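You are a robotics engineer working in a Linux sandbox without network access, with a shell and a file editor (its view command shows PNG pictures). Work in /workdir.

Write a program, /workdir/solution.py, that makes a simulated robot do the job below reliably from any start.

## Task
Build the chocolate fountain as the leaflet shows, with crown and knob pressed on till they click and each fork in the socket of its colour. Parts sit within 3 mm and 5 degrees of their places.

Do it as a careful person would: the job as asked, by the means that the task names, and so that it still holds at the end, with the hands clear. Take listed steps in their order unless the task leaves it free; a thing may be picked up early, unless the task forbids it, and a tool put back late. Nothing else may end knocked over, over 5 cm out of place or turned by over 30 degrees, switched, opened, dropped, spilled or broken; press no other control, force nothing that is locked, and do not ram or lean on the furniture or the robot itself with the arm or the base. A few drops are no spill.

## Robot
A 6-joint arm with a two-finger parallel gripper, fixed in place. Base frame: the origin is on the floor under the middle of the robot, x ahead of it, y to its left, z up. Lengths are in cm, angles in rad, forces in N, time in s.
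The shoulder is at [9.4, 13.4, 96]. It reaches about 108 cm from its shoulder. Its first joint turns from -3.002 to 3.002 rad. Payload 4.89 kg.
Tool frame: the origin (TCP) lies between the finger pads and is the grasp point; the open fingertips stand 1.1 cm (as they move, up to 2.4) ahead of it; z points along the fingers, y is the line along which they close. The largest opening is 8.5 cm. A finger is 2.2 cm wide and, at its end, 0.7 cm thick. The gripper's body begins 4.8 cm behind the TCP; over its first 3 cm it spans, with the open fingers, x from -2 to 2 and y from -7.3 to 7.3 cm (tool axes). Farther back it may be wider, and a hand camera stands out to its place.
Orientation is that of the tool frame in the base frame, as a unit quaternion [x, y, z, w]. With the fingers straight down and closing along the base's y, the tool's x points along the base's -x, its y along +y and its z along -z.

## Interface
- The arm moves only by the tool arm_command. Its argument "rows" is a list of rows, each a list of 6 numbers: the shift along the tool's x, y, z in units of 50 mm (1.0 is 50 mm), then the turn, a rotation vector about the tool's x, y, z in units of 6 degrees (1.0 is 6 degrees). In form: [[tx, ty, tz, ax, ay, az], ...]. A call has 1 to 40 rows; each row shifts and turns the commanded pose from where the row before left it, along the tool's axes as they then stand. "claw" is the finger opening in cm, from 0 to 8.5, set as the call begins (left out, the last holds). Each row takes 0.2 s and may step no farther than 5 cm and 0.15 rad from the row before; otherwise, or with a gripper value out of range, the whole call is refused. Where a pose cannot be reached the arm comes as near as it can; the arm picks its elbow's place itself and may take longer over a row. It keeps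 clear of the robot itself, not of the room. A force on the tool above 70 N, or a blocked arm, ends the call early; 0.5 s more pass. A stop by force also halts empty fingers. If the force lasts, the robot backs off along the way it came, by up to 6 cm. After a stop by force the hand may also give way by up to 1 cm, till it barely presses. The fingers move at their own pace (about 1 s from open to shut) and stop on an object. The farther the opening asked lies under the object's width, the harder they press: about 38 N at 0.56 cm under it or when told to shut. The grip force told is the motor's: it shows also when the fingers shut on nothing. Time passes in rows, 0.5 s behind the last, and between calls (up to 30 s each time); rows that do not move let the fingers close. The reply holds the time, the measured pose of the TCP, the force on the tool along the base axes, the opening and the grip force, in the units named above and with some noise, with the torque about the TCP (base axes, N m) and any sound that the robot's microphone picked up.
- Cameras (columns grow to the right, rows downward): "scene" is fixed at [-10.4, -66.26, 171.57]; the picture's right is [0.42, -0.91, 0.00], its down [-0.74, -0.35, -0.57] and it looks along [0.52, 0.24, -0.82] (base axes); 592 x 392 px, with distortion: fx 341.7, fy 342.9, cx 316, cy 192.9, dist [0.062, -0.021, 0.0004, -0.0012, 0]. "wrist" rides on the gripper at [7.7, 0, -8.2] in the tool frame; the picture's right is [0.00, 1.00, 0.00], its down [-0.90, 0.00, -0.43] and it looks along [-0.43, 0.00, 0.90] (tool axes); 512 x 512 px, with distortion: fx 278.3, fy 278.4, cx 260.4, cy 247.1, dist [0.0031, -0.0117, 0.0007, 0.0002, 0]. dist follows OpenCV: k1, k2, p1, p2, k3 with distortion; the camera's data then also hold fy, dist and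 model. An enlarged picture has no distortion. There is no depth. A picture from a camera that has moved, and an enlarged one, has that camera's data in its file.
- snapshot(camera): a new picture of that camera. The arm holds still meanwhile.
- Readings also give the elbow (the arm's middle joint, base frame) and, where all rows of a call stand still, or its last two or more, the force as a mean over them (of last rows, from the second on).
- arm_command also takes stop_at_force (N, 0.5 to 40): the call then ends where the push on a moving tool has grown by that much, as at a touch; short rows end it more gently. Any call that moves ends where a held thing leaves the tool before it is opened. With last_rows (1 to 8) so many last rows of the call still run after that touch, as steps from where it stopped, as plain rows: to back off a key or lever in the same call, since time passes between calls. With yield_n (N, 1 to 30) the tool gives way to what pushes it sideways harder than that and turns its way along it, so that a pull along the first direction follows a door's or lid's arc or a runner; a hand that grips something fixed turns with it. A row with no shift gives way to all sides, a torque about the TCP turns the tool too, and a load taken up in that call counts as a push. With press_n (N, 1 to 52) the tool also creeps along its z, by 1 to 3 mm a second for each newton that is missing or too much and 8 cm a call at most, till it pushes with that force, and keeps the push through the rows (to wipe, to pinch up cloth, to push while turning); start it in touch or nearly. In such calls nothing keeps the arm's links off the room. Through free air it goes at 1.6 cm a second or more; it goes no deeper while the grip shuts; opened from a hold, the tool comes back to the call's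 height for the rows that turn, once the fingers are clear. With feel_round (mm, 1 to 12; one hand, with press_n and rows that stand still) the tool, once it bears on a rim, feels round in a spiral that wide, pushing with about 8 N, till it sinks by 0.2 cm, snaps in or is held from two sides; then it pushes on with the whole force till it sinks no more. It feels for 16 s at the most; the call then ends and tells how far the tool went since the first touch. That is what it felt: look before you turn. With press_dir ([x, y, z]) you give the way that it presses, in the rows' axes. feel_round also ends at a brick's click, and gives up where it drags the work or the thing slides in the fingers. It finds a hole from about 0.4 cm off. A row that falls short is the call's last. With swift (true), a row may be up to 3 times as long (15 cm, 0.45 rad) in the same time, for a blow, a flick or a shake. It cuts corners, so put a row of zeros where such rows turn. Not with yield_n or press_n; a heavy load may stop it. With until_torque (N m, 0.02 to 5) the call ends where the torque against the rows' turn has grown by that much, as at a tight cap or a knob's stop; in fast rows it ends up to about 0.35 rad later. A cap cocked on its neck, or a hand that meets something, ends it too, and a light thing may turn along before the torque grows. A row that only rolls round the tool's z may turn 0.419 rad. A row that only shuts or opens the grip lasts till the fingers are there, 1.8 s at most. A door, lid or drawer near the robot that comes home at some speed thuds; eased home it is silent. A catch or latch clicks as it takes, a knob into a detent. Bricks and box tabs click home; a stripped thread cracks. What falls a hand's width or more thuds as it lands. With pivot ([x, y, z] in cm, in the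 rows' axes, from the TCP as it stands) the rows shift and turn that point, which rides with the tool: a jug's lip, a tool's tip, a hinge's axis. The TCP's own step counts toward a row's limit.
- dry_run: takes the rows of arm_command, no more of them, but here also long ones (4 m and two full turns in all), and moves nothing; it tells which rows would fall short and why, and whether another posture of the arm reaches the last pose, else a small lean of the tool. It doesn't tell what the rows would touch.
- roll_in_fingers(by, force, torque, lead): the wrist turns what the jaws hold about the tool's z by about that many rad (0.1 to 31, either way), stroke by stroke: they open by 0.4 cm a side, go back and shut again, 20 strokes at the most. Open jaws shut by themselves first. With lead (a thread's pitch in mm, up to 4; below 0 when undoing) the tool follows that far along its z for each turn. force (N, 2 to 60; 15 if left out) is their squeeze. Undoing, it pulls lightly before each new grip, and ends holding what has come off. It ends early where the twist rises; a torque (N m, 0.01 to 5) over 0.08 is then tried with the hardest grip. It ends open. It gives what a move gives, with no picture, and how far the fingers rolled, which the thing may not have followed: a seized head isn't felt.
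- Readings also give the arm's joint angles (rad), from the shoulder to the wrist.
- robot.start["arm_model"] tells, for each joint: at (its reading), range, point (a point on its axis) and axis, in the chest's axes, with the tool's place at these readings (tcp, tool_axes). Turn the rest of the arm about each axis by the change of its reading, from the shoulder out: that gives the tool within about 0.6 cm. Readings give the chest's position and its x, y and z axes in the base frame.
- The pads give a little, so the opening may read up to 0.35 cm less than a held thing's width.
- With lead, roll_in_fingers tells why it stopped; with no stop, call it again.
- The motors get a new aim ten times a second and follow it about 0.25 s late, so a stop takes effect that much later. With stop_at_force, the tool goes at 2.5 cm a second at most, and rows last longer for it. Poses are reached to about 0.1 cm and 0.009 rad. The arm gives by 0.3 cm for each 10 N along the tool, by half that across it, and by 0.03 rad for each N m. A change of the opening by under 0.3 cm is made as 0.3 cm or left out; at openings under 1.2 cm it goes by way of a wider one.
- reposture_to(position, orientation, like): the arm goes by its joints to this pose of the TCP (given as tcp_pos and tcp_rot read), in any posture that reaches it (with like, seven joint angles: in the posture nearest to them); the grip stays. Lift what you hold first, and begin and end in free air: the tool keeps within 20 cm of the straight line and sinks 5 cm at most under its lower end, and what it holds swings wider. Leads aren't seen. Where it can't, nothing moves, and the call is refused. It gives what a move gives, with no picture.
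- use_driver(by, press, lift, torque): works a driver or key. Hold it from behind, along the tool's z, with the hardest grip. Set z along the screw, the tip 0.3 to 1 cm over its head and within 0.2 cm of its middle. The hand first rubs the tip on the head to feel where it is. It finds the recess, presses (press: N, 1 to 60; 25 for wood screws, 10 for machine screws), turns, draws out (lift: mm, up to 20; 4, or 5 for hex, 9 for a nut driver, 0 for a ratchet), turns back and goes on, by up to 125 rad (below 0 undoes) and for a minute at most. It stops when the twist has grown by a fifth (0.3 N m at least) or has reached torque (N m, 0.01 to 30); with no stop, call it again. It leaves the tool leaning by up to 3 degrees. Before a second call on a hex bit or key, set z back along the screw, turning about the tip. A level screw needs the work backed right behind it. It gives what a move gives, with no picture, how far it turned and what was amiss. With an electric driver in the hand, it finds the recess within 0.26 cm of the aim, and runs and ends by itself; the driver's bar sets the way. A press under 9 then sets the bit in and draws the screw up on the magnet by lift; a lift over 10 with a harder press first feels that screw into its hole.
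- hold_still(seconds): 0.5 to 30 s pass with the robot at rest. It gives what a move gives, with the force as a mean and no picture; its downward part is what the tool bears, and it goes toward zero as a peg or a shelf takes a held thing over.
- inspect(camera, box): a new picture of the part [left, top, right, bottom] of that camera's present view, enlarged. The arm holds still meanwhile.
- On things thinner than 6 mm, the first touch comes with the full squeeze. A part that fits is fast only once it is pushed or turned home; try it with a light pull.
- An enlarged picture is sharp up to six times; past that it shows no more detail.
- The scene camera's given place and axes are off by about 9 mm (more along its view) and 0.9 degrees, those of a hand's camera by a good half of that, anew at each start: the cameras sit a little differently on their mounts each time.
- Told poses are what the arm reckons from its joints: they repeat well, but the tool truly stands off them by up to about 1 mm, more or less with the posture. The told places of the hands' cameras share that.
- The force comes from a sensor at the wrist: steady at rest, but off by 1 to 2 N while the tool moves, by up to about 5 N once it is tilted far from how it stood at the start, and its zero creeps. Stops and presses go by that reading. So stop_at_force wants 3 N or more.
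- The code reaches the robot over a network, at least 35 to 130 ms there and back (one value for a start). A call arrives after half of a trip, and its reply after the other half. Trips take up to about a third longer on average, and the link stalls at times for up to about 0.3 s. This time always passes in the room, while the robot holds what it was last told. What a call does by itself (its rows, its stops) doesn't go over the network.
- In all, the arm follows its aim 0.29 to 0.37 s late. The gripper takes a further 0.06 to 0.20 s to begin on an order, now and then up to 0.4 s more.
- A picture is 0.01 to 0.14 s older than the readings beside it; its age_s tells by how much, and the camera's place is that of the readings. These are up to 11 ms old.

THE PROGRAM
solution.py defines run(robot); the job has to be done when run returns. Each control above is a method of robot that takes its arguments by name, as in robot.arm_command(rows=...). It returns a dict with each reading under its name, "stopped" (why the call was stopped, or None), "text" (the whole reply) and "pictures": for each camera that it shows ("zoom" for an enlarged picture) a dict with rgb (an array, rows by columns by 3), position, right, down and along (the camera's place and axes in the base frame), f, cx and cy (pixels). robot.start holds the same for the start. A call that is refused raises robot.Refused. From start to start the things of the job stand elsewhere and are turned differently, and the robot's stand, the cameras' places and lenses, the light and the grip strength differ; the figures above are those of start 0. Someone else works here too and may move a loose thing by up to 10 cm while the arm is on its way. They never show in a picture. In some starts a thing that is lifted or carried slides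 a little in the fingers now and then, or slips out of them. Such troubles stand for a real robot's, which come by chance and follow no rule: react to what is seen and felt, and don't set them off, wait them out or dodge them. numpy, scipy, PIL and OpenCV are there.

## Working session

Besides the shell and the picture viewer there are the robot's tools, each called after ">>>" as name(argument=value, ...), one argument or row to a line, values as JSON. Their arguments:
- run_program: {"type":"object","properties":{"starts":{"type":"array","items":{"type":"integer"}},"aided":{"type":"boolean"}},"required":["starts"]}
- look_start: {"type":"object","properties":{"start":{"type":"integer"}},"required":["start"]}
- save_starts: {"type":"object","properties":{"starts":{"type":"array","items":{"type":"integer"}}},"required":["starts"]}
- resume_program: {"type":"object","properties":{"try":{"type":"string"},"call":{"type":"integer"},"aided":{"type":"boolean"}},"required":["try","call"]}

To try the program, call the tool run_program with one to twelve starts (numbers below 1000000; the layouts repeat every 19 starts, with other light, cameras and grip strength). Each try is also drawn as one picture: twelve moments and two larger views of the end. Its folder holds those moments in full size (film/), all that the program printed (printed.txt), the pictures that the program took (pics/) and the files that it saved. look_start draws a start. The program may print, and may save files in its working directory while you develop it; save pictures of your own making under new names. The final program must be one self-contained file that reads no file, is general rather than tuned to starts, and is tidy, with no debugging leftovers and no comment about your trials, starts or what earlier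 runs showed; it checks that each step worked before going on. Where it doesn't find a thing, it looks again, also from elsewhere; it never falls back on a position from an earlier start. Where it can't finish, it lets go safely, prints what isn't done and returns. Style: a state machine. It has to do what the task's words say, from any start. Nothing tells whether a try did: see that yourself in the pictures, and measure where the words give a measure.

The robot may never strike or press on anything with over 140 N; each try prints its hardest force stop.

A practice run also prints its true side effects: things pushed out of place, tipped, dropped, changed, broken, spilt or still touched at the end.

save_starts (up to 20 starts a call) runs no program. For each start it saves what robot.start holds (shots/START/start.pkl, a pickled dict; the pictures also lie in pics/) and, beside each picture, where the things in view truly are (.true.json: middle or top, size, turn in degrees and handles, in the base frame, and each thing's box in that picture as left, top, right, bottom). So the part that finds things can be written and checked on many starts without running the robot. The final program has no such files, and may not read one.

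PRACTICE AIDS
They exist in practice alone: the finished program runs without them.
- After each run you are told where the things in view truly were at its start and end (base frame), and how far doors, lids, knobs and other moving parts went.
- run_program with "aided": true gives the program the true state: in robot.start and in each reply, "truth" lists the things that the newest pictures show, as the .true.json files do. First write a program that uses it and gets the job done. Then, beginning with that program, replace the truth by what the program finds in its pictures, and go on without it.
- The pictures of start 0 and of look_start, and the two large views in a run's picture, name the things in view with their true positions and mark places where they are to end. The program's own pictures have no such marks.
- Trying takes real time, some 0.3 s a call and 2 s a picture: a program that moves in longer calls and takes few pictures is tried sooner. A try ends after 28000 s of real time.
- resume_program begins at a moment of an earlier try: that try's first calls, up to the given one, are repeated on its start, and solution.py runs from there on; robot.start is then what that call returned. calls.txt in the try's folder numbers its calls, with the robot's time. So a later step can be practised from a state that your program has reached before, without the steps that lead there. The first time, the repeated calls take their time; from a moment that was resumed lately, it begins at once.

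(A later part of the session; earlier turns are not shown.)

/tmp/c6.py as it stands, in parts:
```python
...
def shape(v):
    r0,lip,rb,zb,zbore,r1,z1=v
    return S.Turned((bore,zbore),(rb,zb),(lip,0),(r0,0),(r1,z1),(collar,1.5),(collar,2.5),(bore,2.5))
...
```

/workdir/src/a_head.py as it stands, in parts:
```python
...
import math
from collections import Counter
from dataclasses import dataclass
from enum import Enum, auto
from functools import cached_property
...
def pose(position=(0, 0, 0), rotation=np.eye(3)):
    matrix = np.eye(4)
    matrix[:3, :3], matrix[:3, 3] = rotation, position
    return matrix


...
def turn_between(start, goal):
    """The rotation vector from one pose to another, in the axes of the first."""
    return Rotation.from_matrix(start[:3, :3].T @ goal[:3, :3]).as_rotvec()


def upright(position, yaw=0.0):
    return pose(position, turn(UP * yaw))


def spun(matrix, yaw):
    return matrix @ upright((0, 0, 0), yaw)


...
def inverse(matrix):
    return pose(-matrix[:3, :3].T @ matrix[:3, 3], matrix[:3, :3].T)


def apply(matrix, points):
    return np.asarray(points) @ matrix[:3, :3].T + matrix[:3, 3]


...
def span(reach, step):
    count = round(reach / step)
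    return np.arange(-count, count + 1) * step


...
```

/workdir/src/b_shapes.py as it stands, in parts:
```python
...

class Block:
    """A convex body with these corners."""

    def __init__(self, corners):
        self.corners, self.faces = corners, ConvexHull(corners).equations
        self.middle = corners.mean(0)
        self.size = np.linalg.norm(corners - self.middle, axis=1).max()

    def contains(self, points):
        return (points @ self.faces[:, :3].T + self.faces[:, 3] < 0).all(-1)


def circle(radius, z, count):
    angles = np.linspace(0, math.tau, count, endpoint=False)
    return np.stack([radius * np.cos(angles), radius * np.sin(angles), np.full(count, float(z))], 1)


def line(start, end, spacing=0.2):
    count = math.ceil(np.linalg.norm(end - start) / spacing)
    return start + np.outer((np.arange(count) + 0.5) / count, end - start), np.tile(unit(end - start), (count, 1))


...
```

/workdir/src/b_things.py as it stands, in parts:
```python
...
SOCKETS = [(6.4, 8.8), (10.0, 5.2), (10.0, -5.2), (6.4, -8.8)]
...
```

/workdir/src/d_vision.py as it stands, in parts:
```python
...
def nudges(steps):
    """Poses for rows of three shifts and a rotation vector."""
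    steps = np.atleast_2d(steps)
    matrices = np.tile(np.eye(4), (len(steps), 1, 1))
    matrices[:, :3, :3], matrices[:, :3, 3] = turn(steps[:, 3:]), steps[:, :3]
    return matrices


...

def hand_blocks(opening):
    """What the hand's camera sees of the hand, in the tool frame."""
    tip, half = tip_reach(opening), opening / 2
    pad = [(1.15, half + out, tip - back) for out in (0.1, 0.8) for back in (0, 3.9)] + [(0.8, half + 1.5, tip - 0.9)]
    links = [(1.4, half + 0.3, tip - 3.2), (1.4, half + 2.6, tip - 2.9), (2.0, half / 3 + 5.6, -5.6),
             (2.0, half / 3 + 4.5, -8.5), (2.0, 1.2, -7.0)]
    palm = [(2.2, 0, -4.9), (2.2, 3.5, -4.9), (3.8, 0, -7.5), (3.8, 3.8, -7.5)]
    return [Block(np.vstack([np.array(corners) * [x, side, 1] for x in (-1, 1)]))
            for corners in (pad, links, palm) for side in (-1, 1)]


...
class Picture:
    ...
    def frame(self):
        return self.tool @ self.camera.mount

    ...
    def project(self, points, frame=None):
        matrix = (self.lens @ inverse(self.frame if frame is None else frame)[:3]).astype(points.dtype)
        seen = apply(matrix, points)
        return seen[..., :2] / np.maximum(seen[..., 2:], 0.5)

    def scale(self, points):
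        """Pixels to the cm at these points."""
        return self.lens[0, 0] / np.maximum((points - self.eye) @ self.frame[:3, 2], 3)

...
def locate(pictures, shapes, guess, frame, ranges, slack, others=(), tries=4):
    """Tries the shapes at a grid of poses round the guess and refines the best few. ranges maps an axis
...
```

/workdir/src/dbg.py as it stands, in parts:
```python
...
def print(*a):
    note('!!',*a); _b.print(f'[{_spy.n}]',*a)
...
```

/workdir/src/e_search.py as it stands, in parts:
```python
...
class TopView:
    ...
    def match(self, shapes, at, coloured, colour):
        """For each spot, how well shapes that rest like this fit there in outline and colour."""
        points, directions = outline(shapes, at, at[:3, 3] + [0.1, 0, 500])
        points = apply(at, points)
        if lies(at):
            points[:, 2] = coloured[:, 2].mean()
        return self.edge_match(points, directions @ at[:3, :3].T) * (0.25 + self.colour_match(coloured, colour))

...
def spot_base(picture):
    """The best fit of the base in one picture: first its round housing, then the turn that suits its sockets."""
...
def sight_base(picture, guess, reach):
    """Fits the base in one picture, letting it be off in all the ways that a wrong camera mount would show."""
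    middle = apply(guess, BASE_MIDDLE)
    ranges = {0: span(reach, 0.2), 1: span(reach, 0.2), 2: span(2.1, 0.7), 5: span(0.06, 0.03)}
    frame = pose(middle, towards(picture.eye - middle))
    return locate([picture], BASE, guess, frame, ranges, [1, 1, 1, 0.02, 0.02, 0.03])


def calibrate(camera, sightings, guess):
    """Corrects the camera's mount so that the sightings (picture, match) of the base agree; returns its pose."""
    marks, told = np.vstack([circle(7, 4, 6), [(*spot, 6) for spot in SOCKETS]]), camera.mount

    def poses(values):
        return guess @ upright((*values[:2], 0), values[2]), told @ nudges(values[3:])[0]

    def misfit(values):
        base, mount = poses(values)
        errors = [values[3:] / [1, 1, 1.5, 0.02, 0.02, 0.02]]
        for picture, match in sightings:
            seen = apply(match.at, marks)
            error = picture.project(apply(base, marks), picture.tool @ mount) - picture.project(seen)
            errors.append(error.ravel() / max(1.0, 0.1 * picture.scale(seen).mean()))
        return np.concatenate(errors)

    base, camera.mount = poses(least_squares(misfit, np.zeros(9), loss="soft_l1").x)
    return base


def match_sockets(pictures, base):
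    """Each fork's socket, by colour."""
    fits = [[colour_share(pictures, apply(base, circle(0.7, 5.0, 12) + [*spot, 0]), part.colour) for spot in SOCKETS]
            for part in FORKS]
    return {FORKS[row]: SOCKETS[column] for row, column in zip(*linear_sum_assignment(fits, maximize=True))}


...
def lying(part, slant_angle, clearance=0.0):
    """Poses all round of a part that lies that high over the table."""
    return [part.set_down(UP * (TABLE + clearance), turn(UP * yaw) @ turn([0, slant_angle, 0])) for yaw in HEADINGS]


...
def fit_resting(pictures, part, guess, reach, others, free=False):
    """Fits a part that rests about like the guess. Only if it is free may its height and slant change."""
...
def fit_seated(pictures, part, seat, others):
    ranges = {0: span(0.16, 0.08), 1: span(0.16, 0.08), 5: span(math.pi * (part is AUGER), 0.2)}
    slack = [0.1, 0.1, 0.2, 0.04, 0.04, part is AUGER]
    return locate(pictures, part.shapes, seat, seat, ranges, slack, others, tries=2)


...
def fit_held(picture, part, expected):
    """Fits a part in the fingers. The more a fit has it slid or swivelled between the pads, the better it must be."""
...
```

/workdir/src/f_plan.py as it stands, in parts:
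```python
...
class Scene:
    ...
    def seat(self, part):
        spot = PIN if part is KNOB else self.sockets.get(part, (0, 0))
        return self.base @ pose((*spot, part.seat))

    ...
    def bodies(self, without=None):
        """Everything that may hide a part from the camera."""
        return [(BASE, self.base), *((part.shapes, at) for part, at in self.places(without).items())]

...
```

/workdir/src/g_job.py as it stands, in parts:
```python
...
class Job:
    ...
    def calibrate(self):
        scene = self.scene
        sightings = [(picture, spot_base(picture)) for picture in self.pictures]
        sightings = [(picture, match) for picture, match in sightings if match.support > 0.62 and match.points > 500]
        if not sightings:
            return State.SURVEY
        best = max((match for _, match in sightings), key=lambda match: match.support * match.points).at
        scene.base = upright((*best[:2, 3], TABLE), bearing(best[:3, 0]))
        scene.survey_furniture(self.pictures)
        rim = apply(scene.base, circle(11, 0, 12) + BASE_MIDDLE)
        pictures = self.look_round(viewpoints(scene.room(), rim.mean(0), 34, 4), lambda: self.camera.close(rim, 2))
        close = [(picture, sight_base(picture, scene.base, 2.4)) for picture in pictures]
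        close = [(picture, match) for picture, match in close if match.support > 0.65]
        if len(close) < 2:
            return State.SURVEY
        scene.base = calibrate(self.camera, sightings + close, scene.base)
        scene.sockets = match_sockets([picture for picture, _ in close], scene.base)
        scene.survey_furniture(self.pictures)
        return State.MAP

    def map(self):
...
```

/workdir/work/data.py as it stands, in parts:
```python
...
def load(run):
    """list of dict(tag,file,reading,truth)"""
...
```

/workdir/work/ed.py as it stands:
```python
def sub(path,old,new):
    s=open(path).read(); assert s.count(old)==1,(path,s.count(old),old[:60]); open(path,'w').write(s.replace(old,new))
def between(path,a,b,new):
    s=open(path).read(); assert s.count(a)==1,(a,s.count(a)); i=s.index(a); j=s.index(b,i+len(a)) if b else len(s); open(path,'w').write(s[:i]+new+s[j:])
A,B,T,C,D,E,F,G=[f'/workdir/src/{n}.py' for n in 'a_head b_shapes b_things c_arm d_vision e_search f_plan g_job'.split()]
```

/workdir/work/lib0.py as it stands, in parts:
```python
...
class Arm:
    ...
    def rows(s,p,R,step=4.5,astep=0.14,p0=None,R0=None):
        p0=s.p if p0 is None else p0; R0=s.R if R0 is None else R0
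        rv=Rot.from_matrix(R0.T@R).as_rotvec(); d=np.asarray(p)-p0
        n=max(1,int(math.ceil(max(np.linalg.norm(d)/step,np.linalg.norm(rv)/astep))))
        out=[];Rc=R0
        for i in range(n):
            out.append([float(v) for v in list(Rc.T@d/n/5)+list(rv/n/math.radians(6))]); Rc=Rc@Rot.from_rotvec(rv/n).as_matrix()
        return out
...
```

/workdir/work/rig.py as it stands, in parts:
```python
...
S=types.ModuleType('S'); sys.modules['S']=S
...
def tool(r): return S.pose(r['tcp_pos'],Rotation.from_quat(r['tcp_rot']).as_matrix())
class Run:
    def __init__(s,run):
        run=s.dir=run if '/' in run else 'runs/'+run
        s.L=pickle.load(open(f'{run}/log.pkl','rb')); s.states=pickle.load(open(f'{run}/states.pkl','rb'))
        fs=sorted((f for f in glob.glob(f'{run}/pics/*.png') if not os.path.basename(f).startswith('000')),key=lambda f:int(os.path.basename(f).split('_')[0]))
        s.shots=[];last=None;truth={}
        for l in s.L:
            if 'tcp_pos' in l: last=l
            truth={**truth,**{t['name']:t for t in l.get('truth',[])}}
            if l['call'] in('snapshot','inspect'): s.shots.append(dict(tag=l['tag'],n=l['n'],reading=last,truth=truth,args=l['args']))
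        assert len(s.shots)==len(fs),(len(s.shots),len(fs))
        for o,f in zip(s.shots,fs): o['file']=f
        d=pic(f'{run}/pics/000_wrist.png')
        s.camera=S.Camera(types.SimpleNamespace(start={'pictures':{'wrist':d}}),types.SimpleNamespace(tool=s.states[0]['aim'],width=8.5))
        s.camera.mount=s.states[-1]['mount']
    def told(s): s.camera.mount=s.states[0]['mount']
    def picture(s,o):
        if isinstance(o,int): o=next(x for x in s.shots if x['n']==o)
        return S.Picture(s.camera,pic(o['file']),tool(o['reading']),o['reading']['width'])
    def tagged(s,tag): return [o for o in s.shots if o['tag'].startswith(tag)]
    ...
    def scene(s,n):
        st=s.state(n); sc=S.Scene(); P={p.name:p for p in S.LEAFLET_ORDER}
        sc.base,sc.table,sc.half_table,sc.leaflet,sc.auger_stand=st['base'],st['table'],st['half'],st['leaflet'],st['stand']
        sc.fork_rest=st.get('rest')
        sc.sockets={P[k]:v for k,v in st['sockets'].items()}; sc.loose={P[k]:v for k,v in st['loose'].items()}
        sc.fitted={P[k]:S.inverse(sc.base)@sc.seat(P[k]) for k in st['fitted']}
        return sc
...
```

View /tmp/t.png

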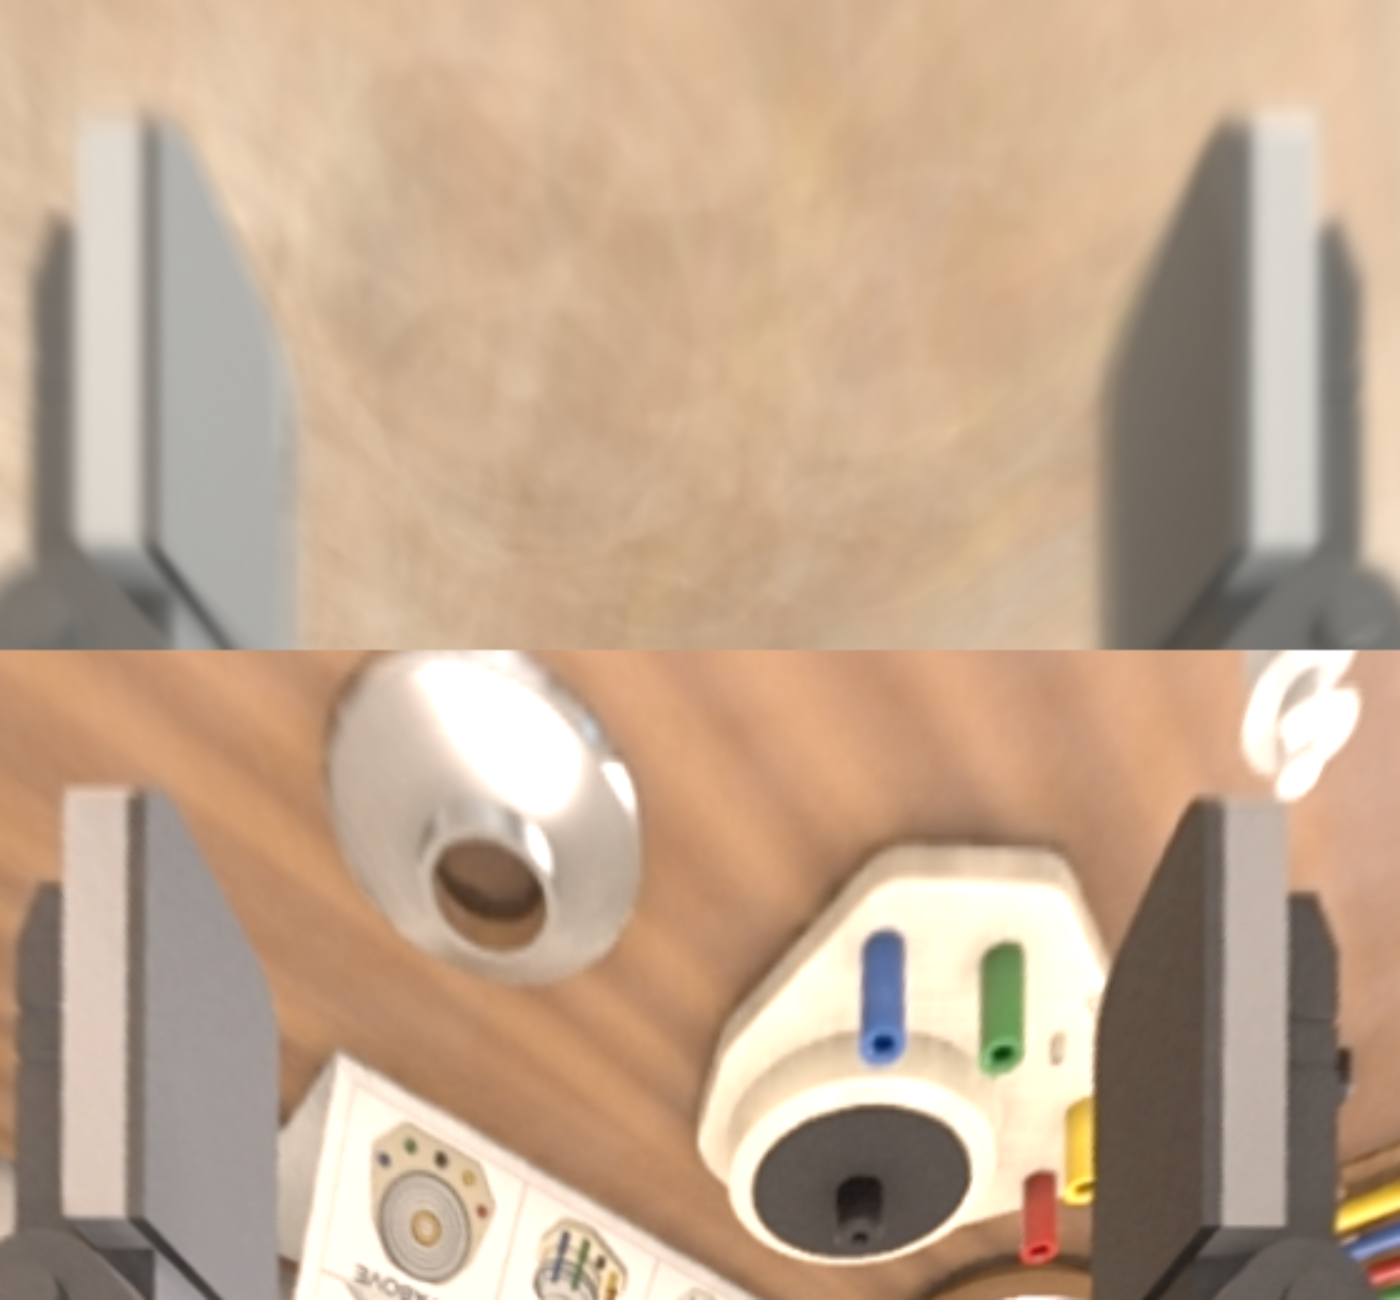

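```bash
cd /workdir; ls shots/0 shots/0/pics; python3 -c "
import json;d=json.load(open('shots/0/pics/000_scene.true.json'));print(str(d)[:700])"; cat > /tmp/cal.py <<'EOF'
import sys,time; sys.path.insert(0,'work')
from rig import *
np.set_printoptions(precision=3,suppress=True,linewidth=200)
runs=[d for d in sorted(glob.glob('runs/0[234]*_start*')) if int(d[5:8]) in (29,30,33,34,40) and os.path.exists(d+'/states.pkl')]
class Lines:
    middle,size=np.zeros(3),0.0
    def __init__(s,*ends): s.p,s.d=map(np.vstack,zip(*(S.line(*np.array(e),0.1) for e in ends)))
    def edges(s,eye): return s.p,s.d
    def contains(s,p): return np.zeros(p.shape[:-1],bool)
def rect(k):
    c=[(1.1,k*4.45,-2.58),(1.1,k*4.97,-2.58),(1.1,k*4.97,0.92),(1.1,k*4.45,0.92)]
    return Lines(*zip(c,c[1:]+c[:1]))
PADS=[rect(1),rect(-1)]
out={}
for d in runs[int(sys.argv[1])::2]:
    r=Run(d); cal=r.camera.mount.copy(); r.told(); res=[]; t=time.process_time()
    for o in r.tagged('survey')[:6]:
        p=r.picture(o); p.hand=[]
        mid=S.apply(p.tool,(1.1,0,-0.8)); frame=S.pose(mid,p.frame[:3,:3])
        m=S.locate([p],PADS,p.tool,frame,{0:S.span(1.5,0.06),1:S.span(1.5,0.15),2:S.span(2,0.2)},[1,1,1,0.02,0.02,0.02],tries=3)
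        cam=S.inverse(m.at)@p.frame   # camera in the pads' frame
        marks=np.array([(1.1,k*4.7,z) for k in(1,-1) for z in(-2.58,0.92)])
        res.append((m.support,p.project(S.apply(m.at,marks)),p.project(S.apply(p.tool,marks),p.tool@cal)))
    px=np.array([x[1] for x in res]); print(d[5:],np.round([x[0] for x in res],2),'spread %.2f'%np.abs(px-np.median(px,0)).max(),'vs cal',np.round((np.median(px,0)-res[0][2]).mean(0),1),np.round((cal-r.camera.mount)[:3,3],1),round(time.process_time()-t),flush=True)
    out[d]=res
pickle.dump(out,open(f'/tmp/cal{sys.argv[1]}.pkl','wb'))
EOF
(python3 /tmp/cal.py 0 > /tmp/c0 & python3 /tmp/cal.py 1 > /tmp/c1; wait); cat /tmp/c0 /tmp/c1
```

```text
shots/0:
pics
start.pkl

shots/0/pics:
000_scene.json
000_scene.png
000_scene.true.json
000_wrist.json
000_wrist.png
000_wrist.true.json
{'time_s': 0.0, 'things': [{'name': 'fountain base', 'centre': [48.3, -46.9, 77.5], 'size': [22.0, 20.6, 7.0], 'yaw': 46.0, 'tilt': 0, 'foot_top_z': [74.0, 81.0], 'box': [305, 175, 375, 238]}, {'name': 'fountain basin', 'centre': [71.4, -37.4, 75.7], 'size': [15.8, 15.8, 3.4], 'yaw': -136.0, 'tilt': 0, 'foot_top_z': [74.0, 77.4], 'box': [318, 133, 361, 169]}, {'name': 'auger', 'centre': [32.6, -62.2, 81.0], 'size': [2.2, 2.2, 12.8], 'yaw': -110.0, 'tilt': 0, 'foot_top_z': [74.6, 87.4], 'box': [363, 250, 373, 270]}, {'name': 'fountain column', 'centre': [25.1, -51.2, 81.1], 'size': [4.6, 4.6, 14.2], 'yaw': -26.0, 'tilt': 0, 'foot_top_z': [74.0, 88.2], 'box': [313, 252, 329, 286]}, {'name': 'l
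029_start121 [0.96 0.96 0.95 0.94 0.89 0.87] spread 0.33 vs cal [-1.3 -0.4] [-0.1 -0.2 -0.2] 1
029_start125 [0.96 0.95 0.97 0.96 0.9  0.87] spread 0.39 vs cal [-0.7  1.2] [ 0.2 -0.5  0.1] 1
029_start127 [0.91 0.93 0.94 0.96 0.95 0.93] spread 0.35 vs cal [-0.9 -0.2] [-0.4  0.2 -0.1] 1
029_start129 [0.96 0.96 0.98 0.96 0.93 0.93] spread 0.41 vs cal [ 0.1 -2.8] [ 0.2 -0.4 -0.4] 1
029_start131 [0.92 0.89 0.93 0.94 0.93 0.93] spread 0.26 vs cal [-1.9  3.2] [-0.2  0.   0. ] 1
029_start133 [0.98 0.92 0.97 0.94 0.95 0.93] spread 0.21 vs cal [ 0.8 -0.2] [-0.7  0.3  0.2] 1
030_start127 [0.91 0.93 0.94 0.95 0.95 0.93] spread 0.37 vs cal [-1.5  1.9] [-0.5  0.2 -0.1] 1
030_start136 [0.96 0.94 0.97 0.96 0.88 0.93] spread 0.19 vs cal [-1.4  0. ] [ 0.6 -0.1 -1.4] 1
030_start138 [0.96 0.93 0.96 0.95 0.93 0.95] spread 0.48 vs cal [-1.3 -0.3] [ 0.   0.2 -0.1] 1
030_start140 [0.96 0.95 0.95 0.97 0.93 0.89] spread 0.34 vs cal [-1.2  1.4] [ 0.2 -0.4  0.2] 1
030_start142 [0.96 0.91 0.94 0.92 0.88 0.92] spread 0.16 vs cal [-0.4 -1.9] [-0.1  0.3 -0.7] 1
030_start144 [0.98 0.95 0.96 0.95 0.95 0.88] spread 0.37 vs cal [-2.2  1.1] [-0.1  0.1 -0.6] 1
033_start146 [0.98 0.95 0.98 0.98 0.96 0.93] spread 0.32 vs cal [-3.3 -2.1] [ 0.5 -0.   0.4] 1
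033_start148 [0.93 0.9  0.9  0.97 0.94 0.9 ] spread 0.36 vs cal [-0.3 -0.1] [-0.2 -0.1 -0.5] 1
033_start150 [0.98 0.98 0.97 0.97 0.94 0.9 ] spread 0.33 vs cal [-0.9  0.6] [-0.   0.4  0.3] 1
033_start152 [0.95 0.96 0.96 0.95 0.93 0.87] spread 0.17 vs cal [-0.3  2.3] [ 0.9  0.2 -1.4] 1
033_start154 [0.99 0.98 0.95 0.97 0.96 0.95] spread 0.13 vs cal [ 0.8 -3.6] [ 0.5  0.4 -0.5] 1
033_start156 [0.95 0.98 0.97 0.96 0.95 0.9 ] spread 0.42 vs cal [-2.9 -3.1] [ 0.6 -0.1 -0.1] 1
034_start158 [0.95 0.98 0.97 0.96 0.93 0.88] spread 0.20 vs cal [-0.5  0.1] [-0.8  0.2  0.4] 1
034_start160 [0.96 0.98 0.97 0.93 0.95 0.93] spread 0.55 vs cal [-2.  -2.4] [-0.5  0.1  0.5] 1
034_start162 [0.98 0.94 0.94 0.96 0.9  0.91] spread 0.30 vs cal [-0.6  0.8] [ 0.   0.4 -0.7] 1
034_start164 [0.98 0.96 0.95 0.96 0.92 0.95] spread 0.09 vs cal [-0.6  0.4] [-0.3  0.1  0.1] 1
034_start166 [0.96 0.95 0.97 0.96 0.94 0.93] spread 0.38 vs cal [-2.2 -0.1] [0.5 0.3 0.2] 1
034_start168 [0.98 0.97 0.92 0.96 0.88 0.95] spread 0.30 vs cal [ 0.8 -0.2] [-0.2  0.  -0.3] 1
040_start170 [0.95 0.96 0.95 0.97 0.87 0.96] spread 0.21 vs cal [-6.1  5.5] [0.5 0.  0.5] 1
040_start172 [0.96 0.93 0.94 0.93 0.9  0.88] spread 0.38 vs cal [-1.1 -3.2] [-0.2  0.3 -0.3] 1
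040_start174 [0.96 0.95 0.96 0.96 0.92 0.93] spread 0.13 vs cal [-2.5  0.4] [ 0.3 -0.6  0.4] 1
040_start176 [0.96 0.95 0.94 0.96 0.95 0.93] spread 0.18 vs cal [-0.1  1.3] [ 0.4 -0.  -0.8] 1
040_start178 [0.96 0.94 0.95 0.96 0.92 0.93] spread 0.16 vs cal [-0.8  1. ] [-0.2 -0.  -0.5] 1
040_start180 [0.95 0.95 0.96 0.96 0.91 0.93] spread 0.32 vs cal [-2.4  0.9] [ 0.1 -0.3 -0.2] 1
029_start124 [0.96 0.96 0.94 0.91 0.9  0.91] spread 0.22 vs cal [-1.7 -0.5] [-0.3  0.1 -0.3] 1
029_start126 [0.95 0.97 0.96 0.96 0.9  0.96] spread 0.19 vs cal [-2.1  0.5] [ 0.3  0.2 -0.6] 1
029_start128 [0.98 0.93 0.95 0.95 0.91 0.94] spread 0.19 vs cal [-1.  -1.7] [ 0.4  0.4 -0.8] 1
029_start130 [0.95 0.93 0.94 0.92 0.91 0.92] spread 0.27 vs cal [-1.4 -1.3] [-0.3  0.1 -0.1] 1
029_start132 [0.9  0.94 0.97 0.96 0.95 0.91] spread 0.19 vs cal [1.3 1.3] [ 0.5  0.1 -0.8] 1
029_start134 [0.93 0.96 0.97 0.97 0.96 0.95] spread 0.51 vs cal [-1.5 -1.1] [-0.5 -0.2  1. ] 1
030_start135 [0.95 0.95 0.96 0.96 0.93 0.95] spread 0.30 vs cal [-1.7 -1.9] [-0.3  0.1  0.6] 1
030_start137 [0.91 0.93 0.94 0.95 0.9  0.92] spread 0.38 vs cal [-1.1 -1.8] [-0.4 -0.8  0.1] 1
030_start139 [0.94 0.97 0.91 0.93 0.91 0.95] spread 0.41 vs cal [-1.5  1.7] [0.1 0.1 0.2] 1
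030_start141 [0.98 0.97 0.97 0.97 0.95 0.94] spread 0.26 vs cal [-2.2 -1.4] [ 0.6 -0.1 -0.6] 1
030_start143 [0.95 0.93 0.93 0.92 0.93 0.9 ] spread 0.39 vs cal [-0.4 -1. ] [-0.3  0.6 -0.2] 1
030_start145 [0.98 0.96 0.94 0.95 0.95 0.96] spread 0.24 vs cal [0.8 2.1] [-0.1 -0.3 -0.8] 1
033_start147 [0.93 0.94 0.95 0.97 0.94 0.94] spread 0.35 vs cal [-0.9  2.3] [-0.3  0.   0.2] 1
033_start149 [0.98 0.98 0.96 0.98 0.92 0.95] spread 0.19 vs cal [-1.7  0.1] [0.4 0.8 0.6] 1
033_start151 [0.95 0.96 0.96 0.98 0.79 0.92] spread 8.92 vs cal [ 1.2 -0.5] [ 0.6 -0.5  0.4] 1
033_start153 [0.96 0.94 0.95 0.97 0.95 0.89] spread 0.30 vs cal [ 0.4 -0.2] [0.2 0.4 0.3] 1
033_start155 [0.88 0.94 0.93 0.91 0.93 0.94] spread 0.38 vs cal [-0.8 -2.8] [ 0.2  0.6 -0.7] 1
033_start157 [0.98 0.95 0.96 0.96 0.92 0.93] spread 0.39 vs cal [-0.4  1.3] [ 0.1 -0.1  0.1] 1
034_start159 [0.96 0.98 0.91 0.95 0.92 0.88] spread 0.26 vs cal [-1.8 -4.2] [ 0.2 -0.3  0.4] 1
034_start161 [0.96 0.93 0.96 0.94 0.91 0.91] spread 0.28 vs cal [-0.9  3.8] [-0.3 -0.1  0.4] 1
034_start163 [0.94 0.96 0.98 0.95 0.94 0.95] spread 0.38 vs cal [-1.2  2. ] [ 0.4 -0.  -0.1] 1
034_start165 [0.99 0.97 0.97 0.95 0.9  0.83] spread 0.31 vs cal [-1.2 -0.2] [ 0.3 -0.4 -0.6] 1
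034_start167 [0.96 0.91 0.95 0.96 0.96 0.92] spread 0.24 vs cal [0.7 2.2] [ 0.2 -0.2  0.1] 1
034_start169 [0.96 0.93 0.95 0.96 0.91 0.87] spread 0.21 vs cal [-1.1  2.1] [-0.4  0.  -0. ] 1
040_start171 [0.93 0.95 0.98 0.96 0.96 0.92] spread 0.54 vs cal [-1.5 -2.3] [ 0.5 -0.5  0.1] 1
040_start173 [0.94 0.95 0.95 0.96 0.93 0.95] spread 0.34 vs cal [-2.2 -0.9] [ 0.5  0.3 -0.7] 1
040_start175 [0.96 0.95 0.97 0.96 0.93 0.94] spread 0.33 vs cal [-0.8  0.7] [ 0.1  0.1 -0.3] 1
040_start177 [0.94 0.98 0.97 0.96 0.94 0.92] spread 0.26 vs cal [-0.8 -0.1] [-0.  -0.8  0. ] 1
040_start179 [0.93 0.96 0.98 0.94 0.93 0.89] spread 0.30 vs cal [-2.   0.6] [-0.   0.1 -0.2] 1
040_start181 [0.97 0.95 0.94 0.94 0.95 0.93] spread 0.38 vs cal [-1.4 -1.3] [ 0.6  0.6 -0.7] 1
```

```bash
cd /workdir; cat > /tmp/e2.py <<'EOF'
import sys; sys.path.insert(0,'work')
from ed import *
sub(A,'from collections import Counter\n','from collections import Counter\nfrom copy import copy\n')
sub(B,'''class Block:''','''class Facet:
    """A flat face with these corners. It hides nothing."""

    middle, size = np.zeros(3), 0.0

    def __init__(self, corners):
        self.corners = np.array(corners)

    def contains(self, points):
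        return np.zeros(points.shape[:-1], bool)

    def edges(self, eye):
        sides = [line(start, end, 0.1) for start, end in zip(self.corners, np.roll(self.corners, 1, 0))]
        return tuple(map(np.vstack, zip(*sides)))


class Block:''')
sub(D,'''def hand_blocks(opening):''','''# The light flanks of the open finger pads, in the tool frame.
PAD_FLANKS = [Facet([(1.1, side * y, z) for y, z in ((4.45, -2.58), (4.97, -2.58), (4.97, 0.92), (4.45, 0.92))])
              for side in (-1, 1)]


def hand_blocks(opening):''')
between(E,'def calibrate(camera, sightings, guess):','def match_sockets(','''def sight_pads(picture):
    """The same for the open finger pads."""
    unmasked = copy(picture)
    unmasked.hand = []
    frame = pose(apply(picture.tool, (1.1, 0, -0.8)), picture.frame[:3, :3])
    ranges = {0: span(1.5, 0.06), 1: span(1.5, 0.15), 2: span(2.4, 0.2)}
    return locate([unmasked], PAD_FLANKS, picture.tool, frame, ranges, [1, 1, 1, 0.02, 0.02, 0.02])


def calibrate(camera, base_sightings, pad_sightings, guess):
    """Corrects the camera's mount so that the sightings (picture, match) of the base agree with each other, and
    those of the pads with the tool. Returns the base's pose."""
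    base_marks = np.vstack([circle(7, 4, 6), [(*spot, 6) for spot in SOCKETS]])
    pad_marks, told = np.vstack([flank.corners for flank in PAD_FLANKS]), camera.mount

    def poses(values):
        return guess @ upright((*values[:2], 0), values[2]), told @ nudges(values[3:])[0]

    def errors(picture, match, marks, at, mount):
        seen = apply(match.at, marks)
        error = picture.project(apply(at, marks), picture.tool @ mount) - picture.project(seen)
        return error.ravel() / max(1.0, 0.1 * picture.scale(seen).mean())

    def misfit(values):
        base, mount = poses(values)
        far = [errors(picture, match, base_marks, base, mount) for picture, match in base_sightings]
        near = [errors(picture, match, pad_marks, picture.tool, mount) for picture, match in pad_sightings]
        return np.concatenate([values[3:] / [1, 1, 1.5, 0.02, 0.02, 0.02], *far, *near])

    base, camera.mount = poses(least_squares(misfit, np.zeros(9), loss="soft_l1").x)
    return base


''')
sub(G,'''        scene.base = calibrate(self.camera, sightings + close, scene.base)
''','''        pads = [(picture, sight_pads(picture)) for picture in self.pictures]
        pads = [(picture, match) for picture, match in pads if match.support > 0.85]
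        scene.base = calibrate(self.camera, sightings + close, pads, scene.base)
''')
EOF
python3 /tmp/e2.py; cat > /tmp/cal2.py <<'EOF'
import sys,time; sys.path.insert(0,'work')
from rig import *
np.set_printoptions(precision=3,suppress=True,linewidth=200)
runs=[d for d in sorted(glob.glob('runs/0[234]*_start*')) if int(d[5:8]) in (29,30,33,34,40) and os.path.exists(d+'/states.pkl')]
out={}
for d in runs[int(sys.argv[1])::2]:
    r=Run(d); told=r.states[0]['mount']; r.told(); base=r.states[-1]['base']; base=[s for s in r.states if s['state']=='map'][0]['base']
    start=int(d.split('start')[1]); T={t['name'].replace('fountain ','').replace('dipping ','').replace('speed ',''):t for t in json.load(open(f'shots/{start%19}/pics/000_scene.true.json'))['things']}
    sv=[r.picture(o) for o in r.tagged('survey')[:6]]
    si=[(p,S.spot_base(p)) for p in sv]; si=[(p,m) for p,m in si if m.support>0.62 and m.points>500]
    cl=[(p,S.sight_base(p,base,2.4)) for p in [r.picture(o) for o in r.tagged('calibrate')[:4]]]; cl=[(p,m) for p,m in cl if m.support>0.65]
    pads=[(p,S.sight_pads(p)) for p in sv]; pads=[(p,m) for p,m in pads if m.support>0.85]
    res={}
    for name,pp in (('old',[]),('new',pads),('one',pads[:2])):
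        r.camera.mount=told; b=S.calibrate(r.camera,si+cl,pp,base); rows=[]; seats=[]
        for part in S.LEAFLET_ORDER:
            gs=r.tagged('grasp '+part.name)
            if not gs: continue
            o=gs[-1]; p=r.picture(o); sc=r.scene(o['n']); m=S.fit_resting([p],part,sc.loose[part],0.6,sc.bodies(part))
            e=part.middle(m.at)-T[part.name]['centre'] if part.name in T else np.full(3,np.nan)
            al=[x for x in r.tagged('align '+part.name) if x['n']>o['n']]; mv=np.full(4,np.nan)
            if len(al)>1:
                st=[s for s in r.states if s['n']>=o['n'] and s['state'] in('carry','set_down')][0]; k=[l for l in r.L if l['n']==st['n']][0]
                held=S.inverse(tool(k))@m.at
                held=S.spun(held,S.turn_between(held,st['held'])[2]); y=S.apply(held,S.UP*part.grip)[1]
                if not part.grip_radius: held[1,3]-=y
                q=r.picture(al[1]); f=S.fit_held(q,part,q.tool@held); mv=np.r_[(S.inverse(q.tool)@f.at)[:3,3]-held[:3,3],y*(not part.grip_radius)]
            vs=r.tagged('verify '+part.name); off=np.full(3,np.nan)
            if vs:
                q=r.picture(vs[-1]); sc=r.scene(vs[-1]['n']); sc.base=b; f=S.fit_seated([q],part,sc.seat(part),sc.bodies(part)); off=part.middle(f.at)-part.middle(sc.seat(part))
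            rows.append((part.name,e,mv,off))
        res[name]=(S.apply(b,(2.7,0,3.5))-T['base']['centre'],rows,r.camera.mount)
    out[d]=res
pickle.dump(out,open(f'/tmp/cal{sys.argv[1]}.pkl','wb'))
EOF
time (python3 /tmp/cal2.py 0 & python3 /tmp/cal2.py 1; wait)
```

```text
Still running in the background as job /tmp/bash_jobs.1000/0e5fc72ee077 (pid 19399).
```

```bash
cd /workdir; cat src/c_arm.py
```

```text
# ---------------------------------------------------------------- the arm

SHOULDER = np.array([6.0, 0.0, 96.0])
UPPER_ARM, FOREARM, SIDE_STEP, WRIST_STEP, TOOL_LENGTH = 42.5, 39.2, 13.4, 10.0, 24.2
JOINT_LOW = np.array([-1.87, -1.6, 0.25, -1.1, 0.3, -2.98])  # the first joint is limited by the robot's mast
JOINT_HIGH = np.array([2.9, 1.9, 2.7, 4.7, 2.85, 2.98])
OPEN = 8.5
PAD_HALF_WIDTH = 1.1


def azimuth(position):
    return bearing(position - SHOULDER)


def tip_reach(opening):
    """How far the fingertips stand ahead of the TCP."""
    return math.sqrt(5.7 ** 2 - (opening / 2 - 0.6) ** 2) - 3.23


def opening_for(width):
    return min(width + 1.5, OPEN)


def hand_balls(opening):
    """The hand as balls (x, y, z, radius) in the tool frame."""
    tip, half = tip_reach(opening), opening / 2
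    balls = [(0, 0, -9.7, 3.8), (0, 0, -13, 3.9), (0, 0, -17, 3.9), (0, 0, -21, 4.5), (0, 0, -24.2, 5.2),
             (0, 0, -27, 4.6), (0, 0, -6.9, 2.1), (8.3, 0, -9.4, 2.3), (5, 0, -10.6, 1.2), (-4.0, 0, -8.4, 2.4)]
    for side in (-1, 1):
        balls += [(x, side * (half + 0.38), tip - back, 0.4) for x in (-0.7, 0.7) for back in (0.4, 1.2, 2.0)]
        balls += [(0, side * (half + 0.9), tip - 3.0, 1.1), (0, side * (half + 1.3), tip - 4.4, 1.4),
                  (0, side * (half / 2 + 2.9), tip / 2 - 4.9, 1.5), (0, side * (4.2 + half / 3), -6.0, 1.6),
                  (0, side * 2.2, -6.9, 2.1)]
    return np.array(balls, float)


def solve_arm(tools):
    """For a stack of tool poses: the room left to the joints' ends (below 0: out of reach), the joints'
    angles, and the arm's links as balls."""
    tools = np.asarray(tools)
    z_axis = tools[:, :3, 2]
    wrist = tools[:, :3, 3] - TOOL_LENGTH * z_axis - SHOULDER
    spread = np.maximum(np.hypot(wrist[:, 0], wrist[:, 1]), SIDE_STEP + 0.1)
    pan = np.arctan2(wrist[:, 1], wrist[:, 0]) - np.arcsin(SIDE_STEP / spread)
    out = np.stack([np.cos(pan), np.sin(pan), 0 * pan], 1)
    side = np.cross(UP, out)
    step = unit(np.cross(z_axis, side))
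    bend = wrist - WRIST_STEP * step - SIDE_STEP * side
    far, high = (bend * out).sum(1), bend[:, 2]
    cosine = (far ** 2 + high ** 2 - UPPER_ARM ** 2 - FOREARM ** 2) / (2 * UPPER_ARM * FOREARM)
    elbow = np.arccos(np.clip(cosine, -1, 1))
    lift = np.arctan2(far, high) - np.arctan2(FOREARM * np.sin(elbow), UPPER_ARM + FOREARM * np.cos(elbow))
    pitch = lift + elbow + np.arctan2(step[:, 2], (step * out).sum(1))
    swing = np.arccos(np.clip((z_axis * side).sum(1), -1, 1))
    roll = np.arctan2((step * tools[:, :3, 1]).sum(1), -(step * tools[:, :3, 0]).sum(1))
    joints = np.stack([pan, lift, elbow, pitch, swing, roll], 1)
    room = np.minimum(joints - JOINT_LOW, JOINT_HIGH - joints).min(1) - np.maximum(cosine - 1, 0)
    elbow_at = UPPER_ARM * (np.sin(lift)[:, None] * out + np.cos(lift)[:, None] * UP)
    centres = [bend + offset * side for offset in (-2.5, 3, 8, 13.4)] + [wrist - 5 * step, wrist - 13 * step]
    centres += [bend + share * (elbow_at - bend) for share in (0.17, 0.34, 0.5, 0.7)]
    radii = np.broadcast_to(np.array([5.2] * 4 + [4.6] * 6)[:, None], (len(tools), 10, 1))
    return room, joints, np.concatenate([np.stack(centres, 1) + SHOULDER, radii], 2)


def tool_at(joints):
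    pan, lift, elbow, pitch, swing, roll = joints
    out, side = level(pan), level(pan + math.pi / 2)
    upper, fore, step = (math.sin(angle) * out + math.cos(angle) * UP
                         for angle in (lift, lift + elbow, math.pi / 2 + lift + elbow - pitch))
    z_axis = math.cos(swing) * side + math.sin(swing) * np.cross(side, step)
    y_axis = math.sin(roll) * step + math.cos(roll) * np.cross(step, z_axis)
    position = SHOULDER + UPPER_ARM * upper + FOREARM * fore + WRIST_STEP * step + SIDE_STEP * side
    return pose(position + TOOL_LENGTH * z_axis, np.column_stack([np.cross(y_axis, z_axis), y_axis, z_axis]))


def carry_balls(tools, balls):
    centres = np.einsum("nij,kj->nki", tools[:, :3, :3], balls[:, :3]) + tools[:, None, :3, 3]
    return np.concatenate([centres, np.broadcast_to(balls[:, 3:], (len(tools), len(balls), 1))], 2)


def strides(start, goal, stride):
    return max(distance(start[:3, 3], goal[:3, 3]) / stride, np.linalg.norm(turn_between(start, goal)) / 0.135)


def straight(start, goal, stride):
    """Poses along the straight line to the goal."""
    shares = np.linspace(0, 1, max(1, math.ceil(strides(start, goal, stride))) + 1)[1:]
    way, twist = goal[:3, 3] - start[:3, 3], turn_between(start, goal)
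    return [pose(start[:3, 3] + share * way, start[:3, :3] @ turn(share * twist)) for share in shares]


def swung(start, goal, stride):
    """Poses on the way to the goal, with all joints turning evenly."""
    first, last = solve_arm([start, goal])[1]
    rough = [tool_at(joints) for joints in np.linspace(first, last, 9)]
    count = max(1, math.ceil(8 * max(strides(a, b, stride) for a, b in zip(rough, rough[1:]))))
    return [tool_at(joints) for joints in np.linspace(first, last, count + 1)[1:]]


class Room:
    """What the arm has to keep clear of: the table, upright drums (x, y, radius, top) and slabs (pose, half size)."""

    STAND = (SHOULDER[0], SHOULDER[1], 17.0, 104.0)
    WIDE_BERTH = 2.5

    def __init__(self, drums, slabs):
        self.drums, self.slabs = np.array([self.STAND, *drums], float), slabs

    def gaps_beside(self, points):
        """The gap between each point and the nearest drum or slab."""
        drums = self.drums
        aside = np.hypot(points[..., :1] - drums[:, 0], points[..., 1:2] - drums[:, 1]) - drums[:, 2]
        above = points[..., 2:] - drums[:, 3]
        gap = np.hypot(np.maximum(aside, 0), np.maximum(above, 0)) + np.minimum(np.maximum(aside, above), 0)
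        gap = gap.min(-1)
        for frame, half_size in self.slabs:
            beyond = np.abs(apply(inverse(frame), points)) - half_size
            gap = np.minimum(gap, np.linalg.norm(np.maximum(beyond, 0), axis=-1))
        return gap

    def gaps(self, balls):
        """The gap between each ball and whatever is nearest to it. The fingers' small balls may near the table."""
        over_table = balls[..., 2] - TABLE + np.where(balls[..., 3] < 0.5, 2.0, 0.0)
        return np.minimum(self.gaps_beside(balls[..., :3]), over_table) - balls[..., 3]

    def arm_gaps(self, tools, balls):
        """For each tool pose the gaps of the arm's links and of the balls that the tool carries."""
        return np.hstack([self.gaps(solve_arm(tools)[2]) - 1.0, self.gaps(carry_balls(np.asarray(tools), balls))])

    def crowding(self, tools, opening, rise=0.0):
        """A cost for working at each pose and that much above it; infinite where the arm can't."""
        room, joints, _ = solve_arm(tools)
        cost = 0.5 * np.abs(joints[:, 5]) + 10 * np.maximum(0.3 - room, 0)
        for height in {0.0, rise / 2, rise}:
            raised = [shifted(tool, UP * height) for tool in tools]
            gaps = self.arm_gaps(raised, hand_balls(opening))
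            possible = (gaps.min(1) > 0.1) & (solve_arm(raised)[0] > 0.03)
            cost += np.where(possible, (np.maximum(3 - gaps, 0) ** 3).sum(1) / 4, np.inf)
        return cost

    def clear_above(self, tool, balls, least):
        """The lowest pose straight over the tool at which the hand and its load are free of everything."""
        tools = [shifted(tool, UP * height) for height in np.arange(least, 21.0)]
        tools = [above for above, room in zip(tools, solve_arm(tools)[0]) if room > -0.05] or [tool]
        return tools[np.argmax(self.arm_gaps(tools, balls).min(1) > 0.7)]

    def route(self, start, goal, balls):
        """The lowest way up, across and down that keeps well clear of everything, or None."""
        end_gaps = np.maximum(self.arm_gaps([start, goal], balls).min(1), -0.5) - 0.1
        least_room = min(solve_arm([start])[0][0], 0.0) - 0.05
        best, least_lack = None, self.WIDE_BERTH - 0.6
        for rise in (0, 3, 6, 10, 15, 21, 28):
            for draw_in in (0, 6, 14):
                corners = [shifted(end, -draw_in * level(azimuth(end[:3, 3]))) for end in (start, goal)]
                for corner in corners:
                    corner[2, 3] = max(start[2, 3], goal[2, 3]) + rise
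                if solve_arm(corners)[0].min() < least_room:
                    continue
                path = straight(start, corners[0], 3) + swung(*corners, 3.5) + straight(corners[1], goal, 3)
                room, joints, _ = solve_arm([start, *path])
                if room.min() < least_room or np.abs(np.diff(joints, axis=0)).max() > 0.8:
                    continue
                away = np.linalg.norm(np.array(path)[:, None, :3, 3] - [start[:3, 3], goal[:3, 3]], axis=2)
                wanted = np.minimum((end_gaps + 0.25 * away).min(1), self.WIDE_BERTH)
                gaps = self.arm_gaps(path, balls).min(1)
                if (gaps >= wanted).all():
                    return path
                if (gaps >= np.minimum(wanted, 0.5)).all() and (wanted - gaps).max() < least_lack:
                    best, least_lack = path, (wanted - gaps).max()
        return best

    def low_route(self, start, goal, balls):
        """A route that keeps to the start's height till something is in the way, so that a load can't fall far."""
        way = swung(start, pose((*goal[:2, 3], start[2, 3]), goal[:3, :3]), 3.5)
        clear = (self.arm_gaps(way, balls).min(1) > self.WIDE_BERTH) & (solve_arm(way)[0] > 0)
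        low = way[:max(np.append(clear, False).argmin() - 2, 0)]
        onwards = self.route([start, *low][-1], goal, balls)
        return low + onwards if onwards else self.route(start, goal, balls)


class Arm:
    """Moves the tool. The robot's rows count from the commanded pose, so that pose is tracked here."""

    def __init__(self, robot):
        self.robot, self.sounds = robot, []
        self.read(robot.start)
        self.aim = self.tool.copy()
        self.opening = self.width

    def read(self, reply):
        self.tool = pose(reply["tcp_pos"], Rotation.from_quat(reply["tcp_rot"]).as_matrix())
        self.width, self.stopped = reply["width"], reply["stopped"] or ""
        self.sounds += [sound.strip() for sound in (reply.get("heard") or "").split(",") if sound]

    def rows_to(self, path):
        return [[*(apply(inverse(a), b[:3, 3]) / 5).tolist(), *(turn_between(a, b) / math.radians(6)).tolist()]
                for a, b in zip([self.aim, *path], path)]

    def reaches(self, path):
        """Asks the robot itself whether it can run through these poses."""
        sparse = path[::-math.ceil(len(path) / 40)][::-1]
        try:
            return "would fall short" not in self.robot.dry_run(rows=self.rows_to(sparse))
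        except self.robot.Refused:
            return False

    def follow(self, path, **options):
        """Runs through the poses; returns whether the arm got to the last one unhindered."""
        for first in range(0, len(path), 40):
            piece = path[first:first + 40]
            self.read(self.robot.arm_command(rows=self.rows_to(piece), **options))
            self.aim = piece[-1].copy()
            if self.stopped:
                self.aim = self.tool.copy()
                if "left the tool" in self.stopped:
                    raise Trouble("it slipped out of the fingers")
                return False
        return True

    def travel(self, path):
        """A move through free air, where the commanded pose ends within the motors' rounding of the measured one."""
        if path is None:
            raise Trouble("there is no clear way for the arm")
        if not self.follow([*path, path[-1]]):
            raise Trouble(f"the arm was stopped on its way ({self.stopped})")
        offset = np.clip(self.aim[:3, 3] - self.tool[:3, 3], -0.06, 0.06)
        twist = np.clip(turn_between(self.tool, self.aim), -0.006, 0.006)
        self.aim = pose(self.tool[:3, 3] + offset, self.tool[:3, :3] @ turn(twist))

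    def rise(self, height, stride=1.5):
        self.travel(straight(self.aim, shifted(self.aim, UP * height), stride))

    def settle(self, goal):
        """Moves to a goal nearby and takes out what is left of the error."""
        for _ in range(3):
            self.travel(straight(self.aim, goal, 1.5))
            if np.abs(self.tool[:3, 3] - goal[:3, 3]).max() < 0.08:
                return
        if distance(self.tool[:3, 3], goal[:3, 3]) > 0.3:
            raise Trouble("the arm does not reach its aim")

    def feel(self, goal, force, stride):
        """Moves towards the goal till it meets that force; returns whether it met it."""
        return not self.follow(straight(self.aim, goal, stride), stop_at_force=force)

    def feel_round(self):
        """Presses lightly downwards and circles till the held part sinks."""
        self.follow([self.aim] * 3, press_n=6, feel_round=4, press_dir=(-UP @ self.tool[:3, :3]).tolist())
        self.aim = self.tool.copy()

    def set_fingers(self, opening):
        self.opening = opening
        self.follow([self.aim] * 2, claw=float(opening))

    def wait(self, seconds):
        self.read(self.robot.hold_still(seconds=seconds))
```

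```bash
cd /workdir; cat > /tmp/cal3.py <<'EOF'
import pickle,numpy as np
np.set_printoptions(precision=3,suppress=True,linewidth=200)
o={**pickle.load(open('/tmp/cal0.pkl','rb')),**pickle.load(open('/tmp/cal1.pkl','rb'))}
def st(x): x=x[np.isfinite(x)]; return 'rms %.3f p95 %.3f max %.3f'%(np.sqrt((x**2).mean()),np.percentile(np.abs(x),95),np.abs(x).max())
for k in('old','one','new'):
    b=np.array([r[k][0][:2] for r in o.values()]); rows=[x for r in o.values() for x in r[k][1]]
    e=np.array([np.linalg.norm(x[1][:2]) for x in rows]); e[e>0.5]=np.nan
    y=np.array([x[2][3] for x in rows]); y[np.abs(y)>0.5]=np.nan
    mv=np.array([np.linalg.norm(x[2][:3]) for x in rows if 'fork' in x[0]]); mv[mv>0.9]=np.nan
    mo=np.array([np.linalg.norm(x[2][:3]) for x in rows if 'fork' not in x[0]]); mo[mo>0.9]=np.nan
    off=np.array([np.linalg.norm(x[3][:2]) for x in rows if 'fork' not in x[0]]); off[off>0.5]=np.nan
    print(k,'\n base',st(np.linalg.norm(b,axis=1)),'\n look',st(e),'\n y',st(y),'mean %.3f'%np.nanmean(y),'\n forkheld',st(mv),'\n held',st(mo),'\n seat',st(off))
for k in ('old','new'): print([ (x[0][:4],x[2][:3]) for x in o['runs/040_start170'][k][1]][-2:])
EOF
python3 /tmp/cal3.py
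```

```text
old 
 base rms 0.057 p95 0.098 max 0.137 
 look rms 0.123 p95 0.239 max 0.467 
 y rms 0.038 p95 0.072 max 0.114 mean 0.001 
 forkheld rms 0.162 p95 0.284 max 0.507 
 held rms 0.214 p95 0.547 max 0.809 
 seat rms 0.078 p95 0.143 max 0.269
one 
 base rms 0.057 p95 0.097 max 0.132 
 look rms 0.097 p95 0.189 max 0.434 
 y rms 0.051 p95 0.101 max 0.177 mean 0.024 
 forkheld rms 0.141 p95 0.233 max 0.843 
 held rms 0.208 p95 0.522 max 0.806 
 seat rms 0.080 p95 0.144 max 0.276
new 
 base rms 0.056 p95 0.097 max 0.132 
 look rms 0.096 p95 0.187 max 0.436 
 y rms 0.055 p95 0.106 max 0.208 mean 0.028 
 forkheld rms 0.146 p95 0.237 max 0.846 
 held rms 0.214 p95 0.529 max 0.896 
 seat rms 0.082 p95 0.146 max 0.275
[('crow', array([ 0.013, -0.173, -0.032])), ('blue', array([ 0.007,  0.151, -0.37 ]))]
[('crow', array([-0.064, -0.007,  0.083])), ('blue', array([-0.091, -0.029,  0.171]))]
```

```bash
cd /workdir; cat >> /tmp/cal3.py <<'EOF'
print()
for d,r in o.items():
    for a,b in zip(r['old'][1],r['new'][1]):
        na,nb=np.linalg.norm(a[2][:3]),np.linalg.norm(b[2][:3])
        if ('fork' in a[0] and max(na,nb)>0.33) or abs(na-nb)>0.4: print(d[5:],a[0],a[2][:3],b[2][:3])
EOF
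python3 /tmp/cal3.py | tail -n +25; grep -A14 "\[482 " runs/033_start155/log.txt | head -16
```

```text
030_start127 blue fork [ 0.044  0.012 -0.328] [-0.187  0.055 -0.095]
040_start170 blue fork [ 0.007  0.151 -0.37 ] [-0.091 -0.029  0.171]
030_start143 green fork [-0.124 -0.008  0.314] [-0.122  0.002  0.31 ]
033_start153 red fork [-0.362  0.027 -0.255] [-0.365  0.017 -0.274]
034_start165 green fork [ 0.257 -0.043 -0.383] [-0.127  0.025  0.097]
040_start177 green fork [ 0.14  -0.134 -0.124] [0.269 0.206 0.775]
040_start181 yellow fork [ 0.296 -0.064 -0.406] [ 0.04  -0.043  0.009]
[482 804s] ALIGN GREEN FORK cpu 71
[484 804s]    held green fork 0.78 130 [32.64, -54.58, 90.65] 0.5 
[484 804s]      moved [0.09, -0.23, -0.16]
[489 810s] FIT GREEN FORK cpu 71
[490 812s]     stop stopped in row 8: the force on the tool changed by as much a [31.48, -52.75, 87.81] [1.9, -0.2, -1.2] 1.28 
[491 837s]    lowered True [0.25, -0.69, -0.07] 1.28
[493 841s] VERIFY GREEN FORK cpu 71
[495 842s]    seated green fork 0.95 94 [32.63, -54.48, 81.6] 0.8 
[495 842s]      off [0.15, -0.18, -0.1]
[495 842s] CHOOSE GREEN FORK cpu 71
[495 842s] APPROACH YELLOW FORK cpu 71
[496 842s]    plan True 2.12 tilt 34 roll [0.28, -2.47] spin 120
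[499 849s]    look yellow fork 0.95 122 [47.19, -31.39, 76.0] 90.0 
[499 849s] GRASP YELLOW FORK cpu 72
[500 849s]    plan True 2.11 tilt 34 roll [0.29, -2.47] spin 120
```

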